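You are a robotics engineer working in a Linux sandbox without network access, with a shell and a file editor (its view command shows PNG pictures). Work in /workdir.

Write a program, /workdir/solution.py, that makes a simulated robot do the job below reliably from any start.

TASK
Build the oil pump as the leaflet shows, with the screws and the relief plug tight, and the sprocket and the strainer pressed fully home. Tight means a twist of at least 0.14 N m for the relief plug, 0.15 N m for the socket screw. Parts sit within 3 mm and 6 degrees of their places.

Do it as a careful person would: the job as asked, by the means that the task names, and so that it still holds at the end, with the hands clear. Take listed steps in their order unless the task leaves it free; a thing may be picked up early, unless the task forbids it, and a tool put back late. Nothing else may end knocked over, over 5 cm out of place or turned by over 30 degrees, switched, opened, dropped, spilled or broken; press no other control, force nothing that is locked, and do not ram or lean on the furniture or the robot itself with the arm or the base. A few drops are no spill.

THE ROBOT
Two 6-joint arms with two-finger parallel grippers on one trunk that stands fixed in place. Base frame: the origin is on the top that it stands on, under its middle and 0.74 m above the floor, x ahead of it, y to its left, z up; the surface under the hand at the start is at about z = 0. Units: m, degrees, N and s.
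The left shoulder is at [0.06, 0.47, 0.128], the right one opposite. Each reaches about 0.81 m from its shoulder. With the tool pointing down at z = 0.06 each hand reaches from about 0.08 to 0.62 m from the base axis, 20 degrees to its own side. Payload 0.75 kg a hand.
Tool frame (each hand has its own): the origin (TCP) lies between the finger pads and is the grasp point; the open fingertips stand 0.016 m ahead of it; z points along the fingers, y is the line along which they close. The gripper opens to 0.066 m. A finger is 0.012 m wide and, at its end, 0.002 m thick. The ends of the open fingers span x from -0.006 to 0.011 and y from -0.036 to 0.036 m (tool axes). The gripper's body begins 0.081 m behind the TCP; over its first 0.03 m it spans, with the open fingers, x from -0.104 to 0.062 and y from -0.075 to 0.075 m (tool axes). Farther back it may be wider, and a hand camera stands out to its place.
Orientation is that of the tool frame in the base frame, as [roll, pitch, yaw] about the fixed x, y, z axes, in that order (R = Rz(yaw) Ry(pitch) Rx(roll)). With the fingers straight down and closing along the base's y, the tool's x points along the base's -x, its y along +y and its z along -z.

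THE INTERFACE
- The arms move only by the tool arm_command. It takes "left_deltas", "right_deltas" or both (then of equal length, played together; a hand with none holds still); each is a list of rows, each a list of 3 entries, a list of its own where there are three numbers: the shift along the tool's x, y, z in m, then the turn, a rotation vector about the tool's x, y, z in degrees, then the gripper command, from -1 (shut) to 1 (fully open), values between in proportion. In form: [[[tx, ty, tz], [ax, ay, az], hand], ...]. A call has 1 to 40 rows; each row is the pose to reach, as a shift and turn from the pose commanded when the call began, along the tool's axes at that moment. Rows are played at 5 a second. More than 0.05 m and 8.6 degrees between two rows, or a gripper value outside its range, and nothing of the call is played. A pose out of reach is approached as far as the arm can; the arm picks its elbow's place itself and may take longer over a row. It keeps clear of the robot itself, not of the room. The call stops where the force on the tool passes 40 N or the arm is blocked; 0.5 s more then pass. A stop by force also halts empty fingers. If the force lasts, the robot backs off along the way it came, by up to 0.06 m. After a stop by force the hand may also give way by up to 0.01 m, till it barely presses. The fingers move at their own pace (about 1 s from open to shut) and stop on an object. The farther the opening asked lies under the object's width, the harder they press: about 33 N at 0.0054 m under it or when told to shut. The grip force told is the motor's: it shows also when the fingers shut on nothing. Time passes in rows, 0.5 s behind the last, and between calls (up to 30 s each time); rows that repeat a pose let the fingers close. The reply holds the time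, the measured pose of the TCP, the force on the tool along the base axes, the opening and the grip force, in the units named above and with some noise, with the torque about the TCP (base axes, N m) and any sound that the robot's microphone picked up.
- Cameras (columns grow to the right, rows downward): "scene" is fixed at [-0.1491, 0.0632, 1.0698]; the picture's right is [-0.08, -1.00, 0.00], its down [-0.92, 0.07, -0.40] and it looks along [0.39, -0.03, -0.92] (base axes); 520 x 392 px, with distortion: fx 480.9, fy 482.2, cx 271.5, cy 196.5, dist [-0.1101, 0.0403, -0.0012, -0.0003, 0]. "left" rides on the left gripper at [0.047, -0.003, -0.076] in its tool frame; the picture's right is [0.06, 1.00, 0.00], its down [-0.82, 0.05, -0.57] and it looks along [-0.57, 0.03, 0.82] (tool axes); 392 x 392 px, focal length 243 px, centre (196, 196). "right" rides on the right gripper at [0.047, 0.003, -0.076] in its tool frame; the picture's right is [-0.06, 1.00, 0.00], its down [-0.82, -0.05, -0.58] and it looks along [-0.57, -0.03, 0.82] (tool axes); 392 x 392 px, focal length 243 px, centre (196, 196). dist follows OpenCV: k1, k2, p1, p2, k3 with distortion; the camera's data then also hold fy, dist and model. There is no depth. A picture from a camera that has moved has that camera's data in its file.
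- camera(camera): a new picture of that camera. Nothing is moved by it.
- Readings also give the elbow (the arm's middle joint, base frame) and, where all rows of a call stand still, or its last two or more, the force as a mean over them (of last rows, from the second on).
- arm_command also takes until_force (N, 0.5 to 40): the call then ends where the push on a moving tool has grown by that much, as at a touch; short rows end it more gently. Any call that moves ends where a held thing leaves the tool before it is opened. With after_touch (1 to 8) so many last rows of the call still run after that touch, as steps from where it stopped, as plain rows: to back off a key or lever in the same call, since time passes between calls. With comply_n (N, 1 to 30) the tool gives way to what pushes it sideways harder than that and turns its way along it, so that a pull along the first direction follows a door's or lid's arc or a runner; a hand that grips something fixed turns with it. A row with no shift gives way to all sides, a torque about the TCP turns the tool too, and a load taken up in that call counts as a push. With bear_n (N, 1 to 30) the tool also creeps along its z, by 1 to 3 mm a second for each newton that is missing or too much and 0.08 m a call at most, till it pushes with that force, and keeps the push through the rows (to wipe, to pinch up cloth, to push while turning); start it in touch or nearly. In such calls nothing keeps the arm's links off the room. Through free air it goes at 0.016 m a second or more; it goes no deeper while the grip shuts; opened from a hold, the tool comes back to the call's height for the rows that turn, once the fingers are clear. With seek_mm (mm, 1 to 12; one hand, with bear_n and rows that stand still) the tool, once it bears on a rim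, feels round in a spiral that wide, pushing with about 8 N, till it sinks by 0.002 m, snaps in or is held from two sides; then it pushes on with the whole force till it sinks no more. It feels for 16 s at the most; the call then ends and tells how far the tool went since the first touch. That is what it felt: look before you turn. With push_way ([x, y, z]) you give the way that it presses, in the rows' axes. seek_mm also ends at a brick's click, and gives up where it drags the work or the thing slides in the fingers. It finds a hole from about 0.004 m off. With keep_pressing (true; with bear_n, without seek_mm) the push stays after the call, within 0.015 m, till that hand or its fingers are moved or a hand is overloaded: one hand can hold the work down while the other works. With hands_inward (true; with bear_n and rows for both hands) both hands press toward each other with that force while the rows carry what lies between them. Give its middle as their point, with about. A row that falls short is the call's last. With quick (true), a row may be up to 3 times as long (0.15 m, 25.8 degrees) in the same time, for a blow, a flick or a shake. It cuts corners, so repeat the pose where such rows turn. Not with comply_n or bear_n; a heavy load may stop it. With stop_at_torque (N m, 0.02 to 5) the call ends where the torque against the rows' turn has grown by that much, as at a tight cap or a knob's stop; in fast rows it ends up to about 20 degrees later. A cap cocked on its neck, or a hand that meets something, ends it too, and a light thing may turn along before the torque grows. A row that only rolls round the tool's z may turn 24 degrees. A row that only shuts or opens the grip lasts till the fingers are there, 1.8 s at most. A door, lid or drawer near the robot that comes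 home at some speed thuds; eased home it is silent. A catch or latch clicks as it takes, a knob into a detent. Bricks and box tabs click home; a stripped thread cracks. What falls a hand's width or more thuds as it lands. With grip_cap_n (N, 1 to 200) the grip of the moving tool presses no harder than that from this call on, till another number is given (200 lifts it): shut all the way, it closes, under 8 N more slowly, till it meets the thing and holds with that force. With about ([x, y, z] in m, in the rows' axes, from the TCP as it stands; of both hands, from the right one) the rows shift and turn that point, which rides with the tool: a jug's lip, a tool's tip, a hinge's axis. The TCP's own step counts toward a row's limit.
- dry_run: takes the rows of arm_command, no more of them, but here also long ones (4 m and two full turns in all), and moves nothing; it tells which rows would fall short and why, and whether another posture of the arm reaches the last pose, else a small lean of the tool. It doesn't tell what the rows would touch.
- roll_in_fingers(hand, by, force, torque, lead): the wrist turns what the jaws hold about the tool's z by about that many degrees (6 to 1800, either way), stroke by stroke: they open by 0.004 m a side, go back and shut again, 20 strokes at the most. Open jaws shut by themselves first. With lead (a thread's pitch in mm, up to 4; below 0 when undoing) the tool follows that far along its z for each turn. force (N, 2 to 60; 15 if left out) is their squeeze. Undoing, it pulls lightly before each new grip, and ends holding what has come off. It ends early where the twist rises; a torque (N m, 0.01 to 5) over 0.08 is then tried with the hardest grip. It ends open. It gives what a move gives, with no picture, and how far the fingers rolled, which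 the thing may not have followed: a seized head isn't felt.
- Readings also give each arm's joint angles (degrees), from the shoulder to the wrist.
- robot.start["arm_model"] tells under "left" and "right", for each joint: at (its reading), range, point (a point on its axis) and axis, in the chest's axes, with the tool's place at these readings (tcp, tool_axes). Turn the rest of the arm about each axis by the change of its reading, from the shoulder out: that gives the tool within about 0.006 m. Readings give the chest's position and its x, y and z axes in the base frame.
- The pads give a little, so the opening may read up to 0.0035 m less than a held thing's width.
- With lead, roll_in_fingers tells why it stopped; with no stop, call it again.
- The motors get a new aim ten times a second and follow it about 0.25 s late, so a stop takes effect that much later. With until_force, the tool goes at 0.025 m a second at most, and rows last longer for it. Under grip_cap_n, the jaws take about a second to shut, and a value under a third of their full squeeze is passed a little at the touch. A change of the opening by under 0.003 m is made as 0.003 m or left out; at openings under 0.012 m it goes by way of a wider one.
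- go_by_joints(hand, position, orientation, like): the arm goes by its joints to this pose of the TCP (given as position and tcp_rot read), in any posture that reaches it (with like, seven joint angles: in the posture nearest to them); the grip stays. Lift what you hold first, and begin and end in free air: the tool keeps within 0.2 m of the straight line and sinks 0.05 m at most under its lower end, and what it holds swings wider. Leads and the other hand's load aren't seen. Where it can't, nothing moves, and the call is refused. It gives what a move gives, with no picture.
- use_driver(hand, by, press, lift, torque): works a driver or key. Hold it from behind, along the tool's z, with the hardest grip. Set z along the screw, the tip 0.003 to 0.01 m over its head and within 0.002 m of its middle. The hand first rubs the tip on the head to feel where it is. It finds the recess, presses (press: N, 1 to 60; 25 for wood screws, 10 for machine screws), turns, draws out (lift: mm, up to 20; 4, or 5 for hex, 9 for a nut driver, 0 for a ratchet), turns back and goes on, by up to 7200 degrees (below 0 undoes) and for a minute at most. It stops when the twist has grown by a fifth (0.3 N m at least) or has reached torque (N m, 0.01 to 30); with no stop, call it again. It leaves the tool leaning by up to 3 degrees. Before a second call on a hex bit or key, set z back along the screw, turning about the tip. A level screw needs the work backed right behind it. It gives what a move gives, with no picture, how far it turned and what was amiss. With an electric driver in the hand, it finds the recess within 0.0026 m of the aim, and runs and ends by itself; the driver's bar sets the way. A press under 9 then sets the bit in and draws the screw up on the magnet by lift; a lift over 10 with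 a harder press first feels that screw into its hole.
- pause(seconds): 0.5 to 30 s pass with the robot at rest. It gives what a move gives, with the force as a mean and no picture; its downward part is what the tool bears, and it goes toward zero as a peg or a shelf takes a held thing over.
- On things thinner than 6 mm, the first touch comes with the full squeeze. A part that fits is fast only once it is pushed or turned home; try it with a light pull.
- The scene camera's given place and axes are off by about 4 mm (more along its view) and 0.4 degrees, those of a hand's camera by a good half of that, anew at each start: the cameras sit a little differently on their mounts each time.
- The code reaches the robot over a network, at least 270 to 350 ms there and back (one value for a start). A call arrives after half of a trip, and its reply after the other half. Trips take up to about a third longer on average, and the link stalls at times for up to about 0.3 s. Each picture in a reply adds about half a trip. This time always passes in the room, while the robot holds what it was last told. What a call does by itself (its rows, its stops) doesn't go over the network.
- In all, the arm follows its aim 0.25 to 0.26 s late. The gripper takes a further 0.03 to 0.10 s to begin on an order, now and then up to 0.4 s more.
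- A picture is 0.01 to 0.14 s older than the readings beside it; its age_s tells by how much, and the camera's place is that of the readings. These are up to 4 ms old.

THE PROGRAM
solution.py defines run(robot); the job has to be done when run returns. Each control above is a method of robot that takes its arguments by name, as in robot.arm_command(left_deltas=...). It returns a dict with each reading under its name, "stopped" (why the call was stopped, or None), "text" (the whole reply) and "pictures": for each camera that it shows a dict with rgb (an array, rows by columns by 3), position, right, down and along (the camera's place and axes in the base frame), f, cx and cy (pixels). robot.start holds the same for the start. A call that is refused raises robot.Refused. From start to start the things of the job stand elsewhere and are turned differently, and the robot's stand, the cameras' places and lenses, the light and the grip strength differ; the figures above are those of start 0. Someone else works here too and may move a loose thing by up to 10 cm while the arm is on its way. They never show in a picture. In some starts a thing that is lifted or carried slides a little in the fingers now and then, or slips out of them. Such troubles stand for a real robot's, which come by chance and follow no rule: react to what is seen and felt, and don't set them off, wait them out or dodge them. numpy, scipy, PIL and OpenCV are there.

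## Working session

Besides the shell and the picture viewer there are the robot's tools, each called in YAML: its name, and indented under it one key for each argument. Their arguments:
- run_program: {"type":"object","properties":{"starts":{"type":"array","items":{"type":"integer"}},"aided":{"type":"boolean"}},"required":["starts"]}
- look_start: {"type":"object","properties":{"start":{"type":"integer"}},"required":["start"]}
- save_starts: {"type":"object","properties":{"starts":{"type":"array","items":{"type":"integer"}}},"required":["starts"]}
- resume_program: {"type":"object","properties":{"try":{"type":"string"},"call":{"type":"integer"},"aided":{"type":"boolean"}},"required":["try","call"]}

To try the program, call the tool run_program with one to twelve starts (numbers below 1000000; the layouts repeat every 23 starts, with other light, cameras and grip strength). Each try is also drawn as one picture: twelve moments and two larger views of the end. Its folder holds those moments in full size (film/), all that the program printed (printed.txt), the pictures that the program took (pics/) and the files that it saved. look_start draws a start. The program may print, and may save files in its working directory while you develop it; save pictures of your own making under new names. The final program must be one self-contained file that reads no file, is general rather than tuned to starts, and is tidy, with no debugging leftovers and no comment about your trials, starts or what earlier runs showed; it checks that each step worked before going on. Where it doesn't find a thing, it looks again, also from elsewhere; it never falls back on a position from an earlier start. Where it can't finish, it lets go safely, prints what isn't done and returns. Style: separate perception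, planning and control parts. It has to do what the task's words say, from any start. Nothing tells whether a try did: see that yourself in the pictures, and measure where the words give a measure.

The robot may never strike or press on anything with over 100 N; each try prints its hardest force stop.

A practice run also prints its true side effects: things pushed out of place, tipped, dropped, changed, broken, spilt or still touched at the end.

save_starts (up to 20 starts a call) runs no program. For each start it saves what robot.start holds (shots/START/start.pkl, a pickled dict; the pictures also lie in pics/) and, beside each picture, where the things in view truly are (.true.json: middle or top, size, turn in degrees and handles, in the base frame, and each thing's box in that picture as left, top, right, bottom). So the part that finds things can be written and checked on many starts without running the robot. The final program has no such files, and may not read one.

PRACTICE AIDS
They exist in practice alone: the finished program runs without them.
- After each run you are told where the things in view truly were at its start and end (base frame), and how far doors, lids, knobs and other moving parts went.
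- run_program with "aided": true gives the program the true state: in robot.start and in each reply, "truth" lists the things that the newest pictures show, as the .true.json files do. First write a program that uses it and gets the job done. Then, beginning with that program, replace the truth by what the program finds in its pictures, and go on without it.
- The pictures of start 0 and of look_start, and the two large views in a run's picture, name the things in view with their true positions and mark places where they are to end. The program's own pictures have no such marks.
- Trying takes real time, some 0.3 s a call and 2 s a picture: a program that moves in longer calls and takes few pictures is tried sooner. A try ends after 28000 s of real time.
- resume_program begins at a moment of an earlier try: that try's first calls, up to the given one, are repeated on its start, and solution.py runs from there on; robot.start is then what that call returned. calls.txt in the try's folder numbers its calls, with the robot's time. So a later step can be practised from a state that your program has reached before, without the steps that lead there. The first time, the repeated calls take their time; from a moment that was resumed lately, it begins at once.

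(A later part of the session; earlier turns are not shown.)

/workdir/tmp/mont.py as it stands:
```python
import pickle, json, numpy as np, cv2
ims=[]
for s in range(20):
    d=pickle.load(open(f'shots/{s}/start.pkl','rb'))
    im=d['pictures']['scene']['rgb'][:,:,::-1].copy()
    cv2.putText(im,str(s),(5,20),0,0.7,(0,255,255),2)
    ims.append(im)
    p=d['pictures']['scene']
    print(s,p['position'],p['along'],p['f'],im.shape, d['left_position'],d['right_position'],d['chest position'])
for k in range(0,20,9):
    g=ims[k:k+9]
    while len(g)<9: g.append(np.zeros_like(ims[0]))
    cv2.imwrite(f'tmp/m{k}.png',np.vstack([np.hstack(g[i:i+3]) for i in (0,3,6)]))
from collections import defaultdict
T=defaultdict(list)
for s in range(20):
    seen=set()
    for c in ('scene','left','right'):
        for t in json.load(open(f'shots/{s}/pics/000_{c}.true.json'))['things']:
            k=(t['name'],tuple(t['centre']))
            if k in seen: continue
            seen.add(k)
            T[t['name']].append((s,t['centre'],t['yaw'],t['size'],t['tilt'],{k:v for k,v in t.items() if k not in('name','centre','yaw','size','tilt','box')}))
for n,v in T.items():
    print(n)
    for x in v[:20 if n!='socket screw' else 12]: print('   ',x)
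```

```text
truly, at the start (base frame, m): idler pin middle [0.3, 0.295, 0.023], turned -90.0 degrees; drive gear middle [0.3, 0.349, 0.05], turned -90.0 degrees; idler gear middle [0.238, 0.421, 0.012], turned -77.0 degrees; relief piston middle [0.275, -0.104, 0.015], turned -90.0 degrees; relief spring middle [0.275, -0.14, 0.015], turned -90.0 degrees; pump cover middle [0.349, 0.493, 0.014], turned -82.0 degrees; shaft seal middle [0.087, -0.115, 0.005], turned -97.0 degrees; relief plug middle [0.225, -0.178, 0.019], turned -90.0 degrees; chain sprocket middle [0.249, -0.295, 0.009], turned -56.0 degrees; oil strainer middle [0.21, 0.35, 0.044], turned -90.0 degrees; socket screw middle [0.207, -0.14, 0.018], turned -90.0 degrees; socket screw middle [0.207, -0.104, 0.018], turned -90.0 degrees; socket screw middle [0.241, -0.14, 0.018], turned -90.0 degrees; socket screw middle [0.241, -0.104, 0.018], turned -90.0 degrees; hex key middle [0.307, -0.178, 0.07], turned -90.0 degrees; leaflet middle [0.491, 0.159, 0.133], turned -75.0 degrees
truly, at the end (base frame, m): idler pin middle [0.3, 0.295, 0.023], turned -90.0 degrees; drive gear middle [0.3, 0.349, 0.05], turned -90.0 degrees; idler gear middle [0.238, 0.421, 0.012], turned -77.0 degrees; relief piston middle [0.275, -0.104, 0.015], turned -90.0 degrees; relief spring middle [0.275, -0.14, 0.015], turned -90.0 degrees; pump cover middle [0.349, 0.493, 0.014], turned -82.0 degrees; shaft seal middle [0.087, -0.115, 0.005], turned -97.0 degrees; relief plug middle [0.225, -0.178, 0.019], turned -90.0 degrees; chain sprocket middle [0.249, -0.295, 0.009], turned -56.0 degrees; oil strainer middle [0.21, 0.35, 0.044], turned -90.0 degrees; socket screw middle [0.207, -0.14, 0.018], turned -90.0 degrees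; socket screw middle [0.207, -0.104, 0.018], turned -90.0 degrees; socket screw middle [0.241, -0.14, 0.018], turned -90.0 degrees; socket screw middle [0.241, -0.104, 0.018], turned -90.0 degrees; hex key middle [0.307, -0.178, 0.07], turned -90.0 degrees; leaflet middle [0.491, 0.159, 0.133], turned -75.0 degrees
Traceback (most recent call last):
  File "solution.py", line 2475, in run
    left = Job(robot).do()
  File "solution.py", line 2287, in do
    while steps and self.persist(*steps[0][1:]):
                    ~~~~~~~~~~~~^^^^^^^^^^^^^^^
  File "solution.py", line 2301, in persist
    step(*things)
    ~~~~^^^^^^^^^
  File "solution.py", line 2331, in survey
    if bearing < 0 and (share := self.overview.find_fixtures()) > 0.5:
                                 ~~~~~~~~~~~~~~~~~~~~~~~~~~~^^
  File "solution.py", line 1117, in find_fixtures
    find(bench.body, ((50, -250), (480, 350)))
    ~~~~^^^^^^^^^^^^^^^^^^^^^^^^^^^^^^^^^^^^^^
  File "solution.py", line 1113, in find
    share, thing.pose = (spot(view, view.told_pose, thing.shape, area, 90, found) or [(0.0, thing.pose)])[0]
                         ~~~~^^^^^^^^^^^^^^^^^^^^^^^^^^^^^^^^^^^^^^^^^^^^^^^^^^^^
  File "solution.py", line 902, in spot
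    for start in likely_poses([(view, camera)], shape, places, rests, grain, count) if len(places) else []:
                 ~~~~~~~~~~~~^^^^^^^^^^^^^^^^^^^^^^^^^^^^^^^^^^^^^^^^^^^^^^^^^^^^^^
  File "solution.py", line 883, in likely_poses
    scores[k, tiles == tile] += evidence.score(edges, points, edges[:, 3:6], edges[:, 6:9])
                                ~~~~~~~~~~~~~~^^^^^^^^^^^^^^^^^^^^^^^^^^^^^^^^^^^^^^^^^^^^^
  File "solution.py", line 807, in score
    slope = self.slopes[(row * view.width + column) * 6 + edges[:, 9].astype(np.int32)]
            ~~~~~~~~~~~^^^^^^^^^^^^^^^^^^^^^^^^^^^^^^^^^^^^^^^^^^^^^^^^^^^^^^^^^^^^^^^^
IndexError: index 1242319 is out of bounds for axis 0 with size 1209600

start 519: the program crashed; ended at 9 s after 5 calls; force stops 0; side effects: none; picture: runs/053_start519/film.png
truly, at the start (base frame, m): idler pin middle [0.3, 0.295, 0.023], turned -90.0 degrees; idler gear middle [0.062, 0.328, 0.012], turned -116.0 degrees; relief piston middle [0.275, -0.104, 0.015], turned -90.0 degrees; relief spring middle [0.275, -0.14, 0.015], turned -90.0 degrees; pump cover middle [0.274, 0.481, 0.014], turned -95.0 degrees; shaft seal middle [0.117, -0.217, 0.005], turned -101.0 degrees; relief plug middle [0.225, -0.178, 0.019], turned -90.0 degrees; chain sprocket middle [0.372, -0.307, 0.009], turned -85.0 degrees; oil strainer middle [0.21, 0.35, 0.044], turned -90.0 degrees; socket screw middle [0.207, -0.14, 0.018], turned -90.0 degrees; socket screw middle [0.207, -0.104, 0.018], turned -90.0 degrees; socket screw middle [0.241, -0.14, 0.018], turned -90.0 degrees; socket screw middle [0.241, -0.104, 0.018], turned -90.0 degrees; hex key middle [0.307, -0.178, 0.07], turned -90.0 degrees; leaflet middle [0.534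, 0.052, 0.133], turned -81.0 degrees
truly, at the end (base frame, m): idler pin middle [0.3, 0.295, 0.023], turned -90.0 degrees; drive gear middle [0.3, 0.349, 0.05], turned -90.0 degrees; idler gear middle [0.062, 0.328, 0.012], turned -116.0 degrees; relief piston middle [0.275, -0.104, 0.015], turned -90.0 degrees; relief spring middle [0.275, -0.14, 0.015], turned -90.0 degrees; pump cover middle [0.274, 0.481, 0.014], turned -95.0 degrees; shaft seal middle [0.117, -0.217, 0.005], turned -101.0 degrees; relief plug middle [0.225, -0.178, 0.019], turned -90.0 degrees; chain sprocket middle [0.372, -0.307, 0.009], turned -85.0 degrees; oil strainer middle [0.21, 0.35, 0.044], turned -90.0 degrees; socket screw middle [0.207, -0.14, 0.018], turned -90.0 degrees; socket screw middle [0.207, -0.104, 0.018], turned -90.0 degrees; socket screw middle [0.241, -0.14, 0.018], turned -90.0 degrees; socket screw middle [0.241, -0.104, 0.018], turned -90.0 degrees; hex key middle [0.307, -0.178, 0.07], turned -90.0 degrees
Traceback (most recent call last):
  File "solution.py", line 2475, in run
    left = Job(robot).do()
  File "solution.py", line 2287, in do
    while steps and self.persist(*steps[0][1:]):
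                    ~~~~~~~~~~~~^^^^^^^^^^^^^^^
  File "solution.py", line 2301, in persist
    step(*things)
    ~~~~^^^^^^^^^
  File "solution.py", line 2331, in survey
    if bearing < 0 and (share := self.overview.find_fixtures()) > 0.5:
                                 ~~~~~~~~~~~~~~~~~~~~~~~~~~~^^
  File "solution.py", line 1117, in find_fixtures
    find(bench.body, ((50, -250), (480, 350)))
    ~~~~^^^^^^^^^^^^^^^^^^^^^^^^^^^^^^^^^^^^^^
  File "solution.py", line 1113, in find
    share, thing.pose = (spot(view, view.told_pose, thing.shape, area, 90, found) or [(0.0, thing.pose)])[0]
                         ~~~~^^^^^^^^^^^^^^^^^^^^^^^^^^^^^^^^^^^^^^^^^^^^^^^^^^^^
  File "solution.py", line 902, in spot
    for start in likely_poses([(view, camera)], shape, places, rests, grain, count) if len(places) else []:
                 ~~~~~~~~~~~~^^^^^^^^^^^^^^^^^^^^^^^^^^^^^^^^^^^^^^^^^^^^^^^^^^^^^^
  File "solution.py", line 883, in likely_poses
    scores[k, tiles == tile] += evidence.score(edges, points, edges[:, 3:6], edges[:, 6:9])
                                ~~~~~~~~~~~~~~^^^^^^^^^^^^^^^^^^^^^^^^^^^^^^^^^^^^^^^^^^^^^
  File "solution.py", line 807, in score
    slope = self.slopes[(row * view.width + column) * 6 + edges[:, 9].astype(np.int32)]
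            ~~~~~~~~~~~^^^^^^^^^^^^^^^^^^^^^^^^^^^^^^^^^^^^^^^^^^^^^^^^^^^^^^^^^^^^^^^^
IndexError: index 1211425 is out of bounds for axis 0 with size 1209600

start 623: the program crashed; ended at 9 s after 5 calls; force stops 0; side effects: none; picture: runs/053_start623/film.png
truly, at the start (base frame, m): idler pin middle [0.3, 0.295, 0.023], turned -90.0 degrees; drive gear middle [0.3, 0.349, 0.05], turned -90.0 degrees; idler gear middle [0.097, 0.317, 0.012], turned -60.0 degrees; relief piston middle [0.275, -0.104, 0.015], turned -90.0 degrees; relief spring middle [0.275, -0.14, 0.015], turned -90.0 degrees; pump cover middle [0.366, 0.489, 0.014], turned -73.0 degrees; shaft seal middle [0.067, -0.157, 0.005], turned -54.0 degrees; relief plug middle [0.225, -0.178, 0.019], turned -90.0 degrees; chain sprocket middle [0.252, -0.278, 0.009], turned -72.0 degrees; oil strainer middle [0.21, 0.35, 0.044], turned -90.0 degrees; socket screw middle [0.207, -0.14, 0.018], turned -90.0 degrees; socket screw middle [0.207, -0.104, 0.018], turned -90.0 degrees; socket screw middle [0.241, -0.14, 0.018], turned -90.0 degrees; socket screw middle [0.241, -0.104, 0.018], turned -90.0 degrees; hex key middle [0.307, -0.178, 0.07], turned -90.0 degrees; leaflet middle [0.499, 0.108, 0.133], turned -83.0 degrees
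truly, at the end (base frame, m): idler pin middle [0.3, 0.295, 0.023], turned -90.0 degrees; drive gear middle [0.3, 0.349, 0.05], turned -90.0 degrees; idler gear middle [0.097, 0.317, 0.012], turned -60.0 degrees; relief piston middle [0.275, -0.104, 0.015], turned -90.0 degrees; pump cover middle [0.366, 0.489, 0.014], turned -73.0 degrees; shaft seal middle [0.067, -0.157, 0.005], turned -54.0 degrees; relief plug middle [0.225, -0.178, 0.019], turned -90.0 degrees; chain sprocket middle [0.252, -0.278, 0.009], turned -72.0 degrees; oil strainer middle [0.21, 0.35, 0.044], turned -90.0 degrees; socket screw middle [0.207, -0.14, 0.018], turned -90.0 degrees; socket screw middle [0.207, -0.104, 0.018], turned -90.0 degrees; socket screw middle [0.241, -0.14, 0.018], turned -90.0 degrees; socket screw middle [0.241, -0.104, 0.018], turned -90.0 degrees; hex key middle [0.307, -0.178, 0.07], turned -90.0 degrees; leaflet middle [0.499, 0.108, 0.133], turned -83.0 degrees
Traceback (most recent call last):
  File "solution.py", line 2475, in run
    left = Job(robot).do()
  File "solution.py", line 2287, in do
    while steps and self.persist(*steps[0][1:]):
                    ~~~~~~~~~~~~^^^^^^^^^^^^^^^
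  File "solution.py", line 2301, in persist
    step(*things)
    ~~~~^^^^^^^^^
  File "solution.py", line 2331, in survey
    if bearing < 0 and (share := self.overview.find_fixtures()) > 0.5:
                                 ~~~~~~~~~~~~~~~~~~~~~~~~~~~^^
  File "solution.py", line 1117, in find_fixtures
    find(bench.body, ((50, -250), (480, 350)))
    ~~~~^^^^^^^^^^^^^^^^^^^^^^^^^^^^^^^^^^^^^^
  File "solution.py", line 1113, in find
    share, thing.pose = (spot(view, view.told_pose, thing.shape, area, 90, found) or [(0.0, thing.pose)])[0]
                         ~~~~^^^^^^^^^^^^^^^^^^^^^^^^^^^^^^^^^^^^^^^^^^^^^^^^^^^^
  File "solution.py", line 902, in spot
    for start in likely_poses([(view, camera)], shape, places, rests, grain, count) if len(places) else []:
                 ~~~~~~~~~~~~^^^^^^^^^^^^^^^^^^^^^^^^^^^^^^^^^^^^^^^^^^^^^^^^^^^^^^
  File "solution.py", line 883, in likely_poses
    scores[k, tiles == tile] += evidence.score(edges, points, edges[:, 3:6], edges[:, 6:9])
                                ~~~~~~~~~~~~~~^^^^^^^^^^^^^^^^^^^^^^^^^^^^^^^^^^^^^^^^^^^^^
  File "solution.py", line 807, in score
    slope = self.slopes[(row * view.width + column) * 6 + edges[:, 9].astype(np.int32)]
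            ~~~~~~~~~~~^^^^^^^^^^^^^^^^^^^^^^^^^^^^^^^^^^^^^^^^^^^^^^^^^^^^^^^^^^^^^^^^
IndexError: index 1255399 is out of bounds for axis 0 with size 1209600

start 727: the program crashed; ended at 10 s after 5 calls; force stops 0; side effects: none; picture: runs/053_start727/film.png
truly, at the start (base frame, m): idler pin middle [0.3, 0.295, 0.023], turned -90.0 degrees; drive gear middle [0.3, 0.349, 0.05], turned -90.0 degrees; idler gear middle [0.204, 0.437, 0.012], turned -129.0 degrees; relief piston middle [0.275, -0.104, 0.015], turned -90.0 degrees; relief spring middle [0.275, -0.14, 0.015], turned -90.0 degrees; pump cover middle [0.335, 0.472, 0.014], turned -87.0 degrees; shaft seal middle [0.224, -0.269, 0.005], turned -125.0 degrees; relief plug middle [0.225, -0.178, 0.019], turned -90.0 degrees; chain sprocket middle [0.32, -0.284, 0.009], turned -73.0 degrees; oil strainer middle [0.21, 0.35, 0.044], turned -90.0 degrees; socket screw middle [0.207, -0.14, 0.018], turned -90.0 degrees; socket screw middle [0.207, -0.104, 0.018], turned -90.0 degrees; socket screw middle [0.241, -0.14, 0.018], turned -90.0 degrees; socket screw middle [0.241, -0.104, 0.018], turned -90.0 degrees; hex key middle [0.307, -0.178, 0.07], turned -90.0 degrees; leaflet middle [0.522, 0.026, 0.133], turned -86.0 degrees
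truly, at the end (base frame, m): idler pin middle [0.3, 0.295, 0.023], turned -90.0 degrees; drive gear middle [0.3, 0.349, 0.05], turned -90.0 degrees; idler gear middle [0.204, 0.437, 0.012], turned -129.0 degrees; relief piston middle [0.275, -0.104, 0.015], turned -90.0 degrees; relief spring middle [0.275, -0.14, 0.015], turned -90.0 degrees; pump cover middle [0.335, 0.472, 0.014], turned -87.0 degrees; shaft seal middle [0.224, -0.269, 0.005], turned -125.0 degrees; relief plug middle [0.225, -0.178, 0.019], turned -90.0 degrees; chain sprocket middle [0.32, -0.284, 0.009], turned -73.0 degrees; oil strainer middle [0.21, 0.35, 0.044], turned -90.0 degrees; socket screw middle [0.207, -0.14, 0.018], turned -90.0 degrees; socket screw middle [0.207, -0.104, 0.018], turned -90.0 degrees; socket screw middle [0.241, -0.14, 0.018], turned -90.0 degrees; socket screw middle [0.241, -0.104, 0.018], turned -90.0 degrees; hex key middle [0.307, -0.178, 0.07], turned -90.0 degrees
Traceback (most recent call last):
  File "solution.py", line 2475, in run
    left = Job(robot).do()
  File "solution.py", line 2287, in do
    while steps and self.persist(*steps[0][1:]):
                    ~~~~~~~~~~~~^^^^^^^^^^^^^^^
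  File "solution.py", line 2301, in persist
    step(*things)
    ~~~~^^^^^^^^^
  File "solution.py", line 2331, in survey
    if bearing < 0 and (share := self.overview.find_fixtures()) > 0.5:
                                 ~~~~~~~~~~~~~~~~~~~~~~~~~~~^^
  File "solution.py", line 1117, in find_fixtures
    find(bench.body, ((50, -250), (480, 350)))
    ~~~~^^^^^^^^^^^^^^^^^^^^^^^^^^^^^^^^^^^^^^
  File "solution.py", line 1113, in find
    share, thing.pose = (spot(view, view.told_pose, thing.shape, area, 90, found) or [(0.0, thing.pose)])[0]
                         ~~~~^^^^^^^^^^^^^^^^^^^^^^^^^^^^^^^^^^^^^^^^^^^^^^^^^^^^
  File "solution.py", line 902, in spot
    for start in likely_poses([(view, camera)], shape, places, rests, grain, count) if len(places) else []:
                 ~~~~~~~~~~~~^^^^^^^^^^^^^^^^^^^^^^^^^^^^^^^^^^^^^^^^^^^^^^^^^^^^^^
  File "solution.py", line 883, in likely_poses
    scores[k, tiles == tile] += evidence.score(edges, points, edges[:, 3:6], edges[:, 6:9])
                                ~~~~~~~~~~~~~~^^^^^^^^^^^^^^^^^^^^^^^^^^^^^^^^^^^^^^^^^^^^^
  File "solution.py", line 807, in score
    slope = self.slopes[(row * view.width + column) * 6 + edges[:, 9].astype(np.int32)]
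            ~~~~~~~~~~~^^^^^^^^^^^^^^^^^^^^^^^^^^^^^^^^^^^^^^^^^^^^^^^^^^^^^^^^^^^^^^^^
IndexError: index 1221457 is out of bounds for axis 0 with size 1209600

start 831: the program ran to its end; ended at 119 s after 67 calls; force stops 0; side effects: none; picture: runs/053_start831/film.png
truly, at the start (base frame, m): idler pin middle [0.25, 0.295, 0.023], turned -90.0 degrees; drive gear middle [0.25, 0.35, 0.05], turned -90.0 degrees; idler gear middle [0.218, 0.475, 0.012], turned -54.0 degrees; relief piston middle [0.225, -0.104, 0.015], turned -90.0 degrees; relief spring middle [0.225, -0.14, 0.015], turned -90.0 degrees; shaft seal middle [0.082, -0.259, 0.005], turned -81.0 degrees; relief plug middle [0.175, -0.178, 0.019], turned -90.0 degrees; chain sprocket middle [0.243, -0.316, 0.009], turned -93.0 degrees; oil strainer middle [0.16, 0.35, 0.044], turned -90.0 degrees; socket screw middle [0.157, -0.14, 0.018], turned -90.0 degrees; socket screw middle [0.157, -0.104, 0.018], turned -90.0 degrees; socket screw middle [0.191, -0.14, 0.018], turned -90.0 degrees; socket screw middle [0.191, -0.104, 0.018], turned -90.0 degrees; leaflet middle [0.405, 0.022, 0.133], turned -88.0 degrees; hex key middle [0.257, -0.178, 0.07], turned -90.0 degrees
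truly, at the end (base frame, m): idler pin middle [0.25, 0.295, 0.023], turned -90.0 degrees; drive gear middle [0.25, 0.35, 0.05], turned -90.0 degrees; idler gear middle [0.218, 0.475, 0.012], turned -54.0 degrees; relief piston middle [0.225, -0.104, 0.015], turned -90.0 degrees; relief spring middle [0.225, -0.14, 0.015], turned -90.0 degrees; pump cover middle [0.338, 0.475, 0.014], turned -105.0 degrees; shaft seal middle [0.082, -0.259, 0.005], turned -81.0 degrees; relief plug middle [0.175, -0.178, 0.019], turned -90.0 degrees; chain sprocket middle [0.243, -0.316, 0.009], turned -93.0 degrees; oil strainer middle [0.16, 0.35, 0.044], turned -90.0 degrees; socket screw middle [0.157, -0.14, 0.018], turned -90.0 degrees; socket screw middle [0.157, -0.104, 0.018], turned -90.0 degrees; socket screw middle [0.191, -0.14, 0.018], turned -90.0 degrees; socket screw middle [0.191, -0.104, 0.018], turned -90.0 degrees; hex key middle [0.257, -0.178, 0.07], turned -90.0 degrees; leaflet middle [0.405, 0.022, 0.133], turned -88.0 degrees
trouble: the pump body, a tray or the leaflet doesn't show
trouble: the pump body, a tray or the leaflet doesn't show
trouble: the pump body, a tray or the leaflet doesn't show
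trouble: the pump body, a tray or the leaflet doesn't show
trouble: the pump body, a tray or the leaflet doesn't show
trouble: the pump body, a tray or the leaflet doesn't show
Not done: find the things on the bench; find the left hand's place; find the right hand's place; fit the idler pin; fit the drive gear; fit the idler gear; fit the dowel 1; fit the dowel 2; fit the relief piston; fit the relief spring; fit the relief plug; tighten the relief plug; fit the cover; fit the screw 1; fit the screw 2; fit the screw 3; fit the screw 4; tighten the screw 1; tighten the screw 2; tighten the screw 3; tighten the screw 4; fit the shaft seal; fit the sprocket; fit the strainer

start 935: the program crashed; ended at 7 s after 5 calls; force stops 0; side effects: none; picture: runs/053_start935/film.png
truly, at the start (base frame, m): idler pin middle [0.25, 0.245, 0.023], turned -90.0 degrees; drive gear middle [0.25, 0.299, 0.05], turned -90.0 degrees; idler gear middle [0.051, 0.302, 0.012], turned -69.0 degrees; relief piston middle [0.225, -0.154, 0.015], turned -90.0 degrees; pump cover middle [0.283, 0.41, 0.014], turned -88.0 degrees; shaft seal middle [0.106, -0.321, 0.005], turned -76.0 degrees; relief plug middle [0.175, -0.228, 0.019], turned -90.0 degrees; chain sprocket middle [0.21, -0.361, 0.009], turned -95.0 degrees; oil strainer middle [0.16, 0.3, 0.044], turned -90.0 degrees; hex key middle [0.257, -0.228, 0.07], turned -90.0 degrees; leaflet middle [0.405, 0.043, 0.133], turned -92.0 degrees
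truly, at the end (base frame, m): idler pin middle [0.25, 0.245, 0.023], turned -90.0 degrees; drive gear middle [0.25, 0.299, 0.05], turned -90.0 degrees; idler gear middle [0.051, 0.302, 0.012], turned -69.0 degrees; relief piston middle [0.225, -0.154, 0.015], turned -90.0 degrees; relief spring middle [0.225, -0.19, 0.015], turned -90.0 degrees; pump cover middle [0.283, 0.41, 0.014], turned -88.0 degrees; shaft seal middle [0.106, -0.321, 0.005], turned -76.0 degrees; relief plug middle [0.175, -0.228, 0.019], turned -90.0 degrees; chain sprocket middle [0.21, -0.361, 0.009], turned -95.0 degrees; oil strainer middle [0.16, 0.3, 0.044], turned -90.0 degrees; socket screw middle [0.157, -0.19, 0.018], turned -90.0 degrees; socket screw middle [0.191, -0.19, 0.018], turned -90.0 degrees; socket screw middle [0.191, -0.154, 0.018], turned -90.0 degrees; hex key middle [0.257, -0.228, 0.07], turned -90.0 degrees; leaflet middle [0.405, 0.043, 0.133], turned -92.0 degrees
Traceback (most recent call last):
  File "solution.py", line 2475, in run
    left = Job(robot).do()
  File "solution.py", line 2287, in do
    while steps and self.persist(*steps[0][1:]):
                    ~~~~~~~~~~~~^^^^^^^^^^^^^^^
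  File "solution.py", line 2301, in persist
    step(*things)
    ~~~~^^^^^^^^^
  File "solution.py", line 2331, in survey
    if bearing < 0 and (share := self.overview.find_fixtures()) > 0.5:
                                 ~~~~~~~~~~~~~~~~~~~~~~~~~~~^^
  File "solution.py", line 1117, in find_fixtures
    find(bench.body, ((50, -250), (480, 350)))
    ~~~~^^^^^^^^^^^^^^^^^^^^^^^^^^^^^^^^^^^^^^
  File "solution.py", line 1113, in find
    share, thing.pose = (spot(view, view.told_pose, thing.shape, area, 90, found) or [(0.0, thing.pose)])[0]
                         ~~~~^^^^^^^^^^^^^^^^^^^^^^^^^^^^^^^^^^^^^^^^^^^^^^^^^^^^
  File "solution.py", line 902, in spot
    for start in likely_poses([(view, camera)], shape, places, rests, grain, count) if len(places) else []:
                 ~~~~~~~~~~~~^^^^^^^^^^^^^^^^^^^^^^^^^^^^^^^^^^^^^^^^^^^^^^^^^^^^^^
  File "solution.py", line 883, in likely_poses
    scores[k, tiles == tile] += evidence.score(edges, points, edges[:, 3:6], edges[:, 6:9])
                                ~~~~~~~~~~~~~~^^^^^^^^^^^^^^^^^^^^^^^^^^^^^^^^^^^^^^^^^^^^^
  File "solution.py", line 807, in score
    slope = self.slopes[(row * view.width + column) * 6 + edges[:, 9].astype(np.int32)]
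            ~~~~~~~~~~~^^^^^^^^^^^^^^^^^^^^^^^^^^^^^^^^^^^^^^^^^^^^^^^^^^^^^^^^^^^^^^^^
IndexError: index 1211359 is out of bounds for axis 0 with size 1209600
```

```bash
cd /workdir && ls src dev tmp | head -150 && sed -n 100,175p src/45_fit.py
```

```text
dev:
an1.py
an10.py
an2.py
an3.py
an4.py
an5.py
an6.py
an7.py
an8.py
an9.py
ba0.py
base0.py
build.sh
cal.py
cal1.py
cal2.py
cal3.py
e1.py
e2.py
e3.py
e4.py
e5.py
e6.py
e7.py
e8.py
ed.py
exp1.py
exp10.py
exp11.py
exp12.py
exp13.py
exp14.py
exp15.py
exp16.py
exp17.py
exp18.py
exp19.py
exp2.py
exp20.py
exp21.py
exp3.py
exp4.py
exp5.py
exp6.py
exp7.py
exp8.py
exp9.py
hunt.py
kin.py
leads.py
leads2.py
lg.sh
lib.py
mont.py
ok.py
p.py
rec.py
scrap.py
see.py
sl.py
st.py
tr.py

src:
00_head.py
10_geom.py
20_shape.py
30_things.py
35_parts.py
40_view.py
45_fit.py
55_bench.py
56_search.py
57_overview.py
58_planner.py
60_chain.py
62_calibration.py
65_arm.py
67_eye.py
80_hand.py
90_job.py

tmp:
a.png
a0.png
a1.png
an1.pkl
b.png
ba0.pkl
cal1.pkl
cal2.pkl
d1.py
d2.py
d3.py
d4.py
drops11.png
drops7.png
edit1.py
edit2.py
edit3.py
edit4.py
edit5.py
edit6.py
edit7.py
f1.py
f2.py
f3.py
f4.py
g0.py
g1.py
g2.py
grasps.pkl
hz.py
lf.py
lf0.png
lf1.png
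lf2.png
lu.py
m0.png
m18.png
m9.png
mont.py
mv.py
o0.txt
o1.txt
p.py
pz.png
pz.py
pz2.py
q.py
r1.py
r2.py
s.py
s1.py
s2.py
sp.py
sp2.py
sprockets.pkl
src_037
src_041
src_042
src_049
src_052
t.py
t1.py
    def share(self, *things):
        """Which part of the edges that should show was found, of the given things or of all."""
        names = [t.name for t in things or self.things]
        return sum(self.matched[n] for n in names) / max(sum(self.expected[n] for n in names), 1)

    def count(self):
        return sum(self.matched.values())

    def pose_of(self, thing):
        return next(t.pose for t in self.things if t.name == thing.name)

    def covariance_of(self, thing):
        k = 6 * [self.things[i].name for i in self.moving].index(thing.name)
        return self.covariance[k:k + 6, k:k + 6]


class Evidence:
    """The blurred slopes of a picture, for scoring many placements of edges at once."""

    def __init__(self, view, blur):
        soft = cv2.GaussianBlur(view.rgb, (0, 0), blur)
        channels = np.concatenate([soft @ view.MIX.T.astype(np.float32), soft.mean(2, keepdims=True)], axis=2)
        slopes = np.stack(np.gradient(channels, axis=(1, 0)), -1) * view.free[..., None, None] * (blur / 12)
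        slopes[[0, -1]] = slopes[:, [0, -1]] = 0
        self.view, self.slopes = view, slopes.reshape(-1, 2)

    def score(self, edges, points, tangents, outwards):
        """How well each placement shows; points are placements by samples by 3, all in the camera's frame."""
        view = self.view
        x, y, z = np.moveaxis(points.astype(np.float32), -1, 0)
        x, y = x / np.maximum(z, 1), y / np.maximum(z, 1)
        column = np.int32((x * float(view.focal[0]) + float(view.centre[0] + 0.5)).clip(0, view.width - 1))
        row = np.int32((y * float(view.focal[1]) + float(view.centre[1] + 0.5)).clip(0, view.height - 1))
        slope = self.slopes[(row * view.width + column) * 6 + edges[:, 9].astype(np.int32)]
        (tx, ty, tz), (ox, oy, oz) = np.float32(tangents.T), np.float32(outwards.T)
        nx, ny = ty - y * tz, x * tz - tx
        drop = (slope[..., 0] * nx + slope[..., 1] * ny) / np.hypot(nx, ny).clip(1e-6)
        drop *= -np.sign(nx * (ox - x * oz) + ny * (oy - y * oz))
        drop = np.where(edges[:, 10] == 0, np.abs(drop), drop * np.float32(edges[:, 10]))
        return np.tanh(np.maximum(drop, 0)).mean(-1)


def best_apart(candidates, scores, distance, count):
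    """Indices of the best candidates that differ from each other by more than the distance."""
    scores, chosen = scores.astype(float), []
    while len(chosen) < count and np.isfinite(scores).any():
        chosen.append(int(scores.argmax()))
        scores[np.abs(candidates - candidates[chosen[-1]]).max(1) <= distance] = -np.inf
    return chosen


def some_of(rows, count):
    return rows[np.linspace(0, len(rows) - 1, min(count, len(rows))).astype(int)]


def edges_in(frame, edges):
    """Edge samples in another frame."""
    return np.c_[apply(frame, edges[:, :3]), edges[:, 3:6] @ frame[:3, :3].T, edges[:, 6:9] @ frame[:3, :3].T, edges[:, 9:]]


def likely_turns(view, camera, things, span, count):
    """Camera poses, turned by up to span from the given one, from which the things' edges show best."""
    seen = zip(things, visible_edges(view, camera, things))
    edges = some_of(np.vstack([edges_in(inverse(camera) @ t.pose, e) for t, e in seen]), 200)
    if len(edges) < 30:
        return []
    pan, roll = np.arange(-span, span + 0.1, 0.7), np.arange(-0.7 * span, 0.7 * span + 0.1, 1.4)
    turns = np.array([(a, b, c) for a in pan for b in pan for c in roll])
    matrices = np.array([rotation(t) for t in turns])
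    scores = Evidence(view, 2.5).score(edges, edges[:, :3] @ matrices, edges[:, 3:6], edges[:, 6:9])
    return [camera @ pose(R=matrices[i]) for i in best_apart(turns, scores, 1.5, count)]


def resting(shape, tilt, turn):
    """The pose of a shape that rests on a level place at the origin, leaning by tilt toward the heading of turn."""
    R = rotation((0, 0, turn)) @ rotation((0, tilt, 0))
```

```bash
cd /workdir && diff -r tmp/src_052 src | head -400; cat dev/build.sh; cat dev/lib.py
```

```text
diff -r tmp/src_052/00_head.py src/00_head.py
3,4c3,5
< Parts of the program, in order: geometry helpers, shapes of the things, perception, arm control,
< planning, and the assembly steps. Lengths are in mm and angles in degrees, except at the robot's interface.
---
> Parts of the program, in order: geometry helpers, shapes of the things, perception, planning,
> control, and the assembly steps. Lengths are in mm and angles in degrees, except at the robot's interface.
> The hands' cameras tell where the hands truly are; the plug and the screws are turned with the fingers.
diff -r tmp/src_052/20_shape.py src/20_shape.py
5c5
< BRIGHT, BLUE, RED, GOLD, GREEN, ANY = range(6)
---
> BRIGHT, BLUE, RED, GREEN, ANY = range(5)
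125c125,126
<         ring = points[cv2.convexHull(np.float32(rays @ np.transpose(across) / (rays @ ahead)[:, None]), returnPoints=False).ravel()]
---
>         flat = np.float32(rays @ np.transpose(across) / (rays @ ahead)[:, None])
>         ring = points[cv2.convexHull(flat, returnPoints=False).ravel()]
132c133,134
<         return np.c_[ring[k] + steps[k] * fraction[:, None], unit(steps[k]), unit(outward[k]), np.tile(self.kind, (len(k), 1))]
---
>         kinds = np.tile(self.kind, (len(k), 1))
>         return np.c_[ring[k] + steps[k] * fraction[:, None], unit(steps[k]), unit(outward[k]), kinds]
diff -r tmp/src_052/35_parts.py src/35_parts.py
69,70c69,71
<         parts.append(Part(f"screw {number}", screw_shape(), ("right", *seat, 4), (0, 0, 21.5), 13, place, (COVER_TOP, BODY_TOP),
<                           BODY_TOP - 2, 42, lead=1.25, turned_at=23.5, tight=0.15, rests=(0, 81, 180), waists=(24,)))
---
>         parts.append(Part(f"screw {number}", screw_shape(), ("right", *seat, 4), (0, 0, 21.5), 13, place,
>                           (COVER_TOP, BODY_TOP), BODY_TOP - 2, 42, lead=1.25, turned_at=23.5, tight=0.15,
>                           rests=(0, 81, 180), waists=(24,)))
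diff -r tmp/src_052/40_view.py src/40_view.py
8c8
<     MIX = np.array([[0.33, 0.45, 0.22], [-0.8, 0.0, 0.8], [1.0, -1.0, 0.0], [0.4, 0.3, -0.7], [-1.0, 1.0, 0.0]])
---
>     MIX = np.array([[0.33, 0.45, 0.22], [-0.8, 0.0, 0.8], [1.0, -1.0, 0.0], [-1.0, 1.0, 0.0]])
diff -r tmp/src_052/56_search.py src/56_search.py
121c121,122
<             under, on, over = (view.colours(view.project(apply(inverse(camera) @ T, wall + UP * z))).mean() for z in (-4, 0, 4))
---
>             bands = (view.project(apply(inverse(camera) @ T, wall + UP * z)) for z in (-4, 0, 4))
>             under, on, over = (view.colours(band).mean() for band in bands)
diff -r tmp/src_052/58_planner.py src/58_planner.py
172c172,174
<         for spot_at in self.free_spots(room, 35 + np.abs(apply(rests[0], part.shape.corners())[:, :2]).max()) if rests else []:
---
>         if not rests:
>             return options[0]
>         for spot_at in self.free_spots(room, 35 + np.abs(apply(rests[0], part.shape.corners())[:, :2]).max()):
189c191,192
<         middle = next((T for T in (pose(point + FINGERTIP, pointing_down(yaw)) for yaw in (0, 120)) if chain.reach(T) is not None), None)
---
>         uprights = (pose(point + FINGERTIP, pointing_down(yaw)) for yaw in (0, 120))
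>         middle = next((T for T in uprights if chain.reach(T) is not None), None)
204,206c207,211
<         for turn, pitch in itertools.product((0, 20, -20, 40, -40, 65, -65, 90, -90, 120, -120, 150, -150), (0, 12, -12, 24, -24, -36)):
<             camera = pose(R=pointing_down(yaw + turn, pitch)) @ mount
<             tool = pose(point - unit(camera[:3, :3] @ (0, -0.15, 1)) * distance - camera[:3, 3], pointing_down(yaw + turn, pitch))
---
>         turns = (0, 20, -20, 40, -40, 65, -65, 90, -90, 120, -120, 150, -150)
>         for turn, pitch in itertools.product(turns, (0, 12, -12, 24, -24, -36)):
>             axes = pointing_down(yaw + turn, pitch)
>             camera = pose(R=axes) @ mount
>             tool = pose(point - unit(camera[:3, :3] @ (0, -0.15, 1)) * distance - camera[:3, 3], axes)
diff -r tmp/src_052/60_chain.py src/60_chain.py
61c61,62
<         return joints if self.allows(joints, 1 + 6 * ease) and abs(joints[3]) < 95 - 10 * ease and joints[4] > 12 + 8 * ease else None
---
>         wrist_is_easy = abs(joints[3]) < 95 - 10 * ease and joints[4] > 12 + 8 * ease
>         return joints if wrist_is_easy and self.allows(joints, 1 + 6 * ease) else None
diff -r tmp/src_052/65_arm.py src/65_arm.py
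61c61,62
<         self.opening, self.force = float(reading("opening")) * 1000, reading("ft_force")
---
>         self.opening = float(reading("opening")) * 1000
>         self.force = reading("ft_force")  #DEV
#!/bin/bash
# build.sh -> final program (without #DEV lines); build.sh a b -> src + dev/rec.py + dev/a.py + dev/b.py
cd /workdir
if [ -n "$1" ]; then cat src/*.py dev/rec.py > solution.py; for f in "$@"; do cat dev/$f.py >> solution.py; done
else cat src/*.py | grep -v '#DEV$' > solution.py; fi
python -m py_compile solution.py && wc -l solution.py
import sys, pickle, glob, time, json, os; sys.path.insert(0,'/workdir/dev')
from mont import *
log=lambda *a:0
for f in sorted(glob.glob('/workdir/src/*.py')): exec(compile(open(f).read(),f,'exec'))
np.set_printoptions(precision=2,suppress=True,linewidth=190)
from scipy.spatial.transform import Rotation as Rot
def told_tool(r,side): return pose(np.array(r[side+'_position'])*1000,Rot.from_euler('xyz',r[side+'_tcp_rot'],degrees=True).as_matrix())
def overlay(view,camera,things,blockers=(),scale=2,mask=True):
    im=cv2.resize(view.rgb.clip(0,255).astype(np.uint8),None,fx=scale,fy=scale,interpolation=cv2.INTER_CUBIC)
    if mask:
        cs,_=cv2.findContours(cv2.resize(view.free,None,fx=scale,fy=scale,interpolation=0),cv2.RETR_LIST,cv2.CHAIN_APPROX_SIMPLE); cv2.drawContours(im,cs,-1,(0,200,255),1)
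    for t,e in zip(things,visible_edges(view,camera,things,blockers)):
        if not len(e): continue
        px,nr=view.place_edges(e,inverse(camera)@t.pose); off,c=view.find_edges(e,px,nr,2)
        for p,g in zip(px,(c>7)&(np.abs(off)<0.8)):
            cv2.circle(im,tuple(int(v) for v in ((p+0.5)*scale-0.5)*16),14,(0,255,0) if g else (255,0,255),-1,cv2.LINE_AA,4)
    return im
```

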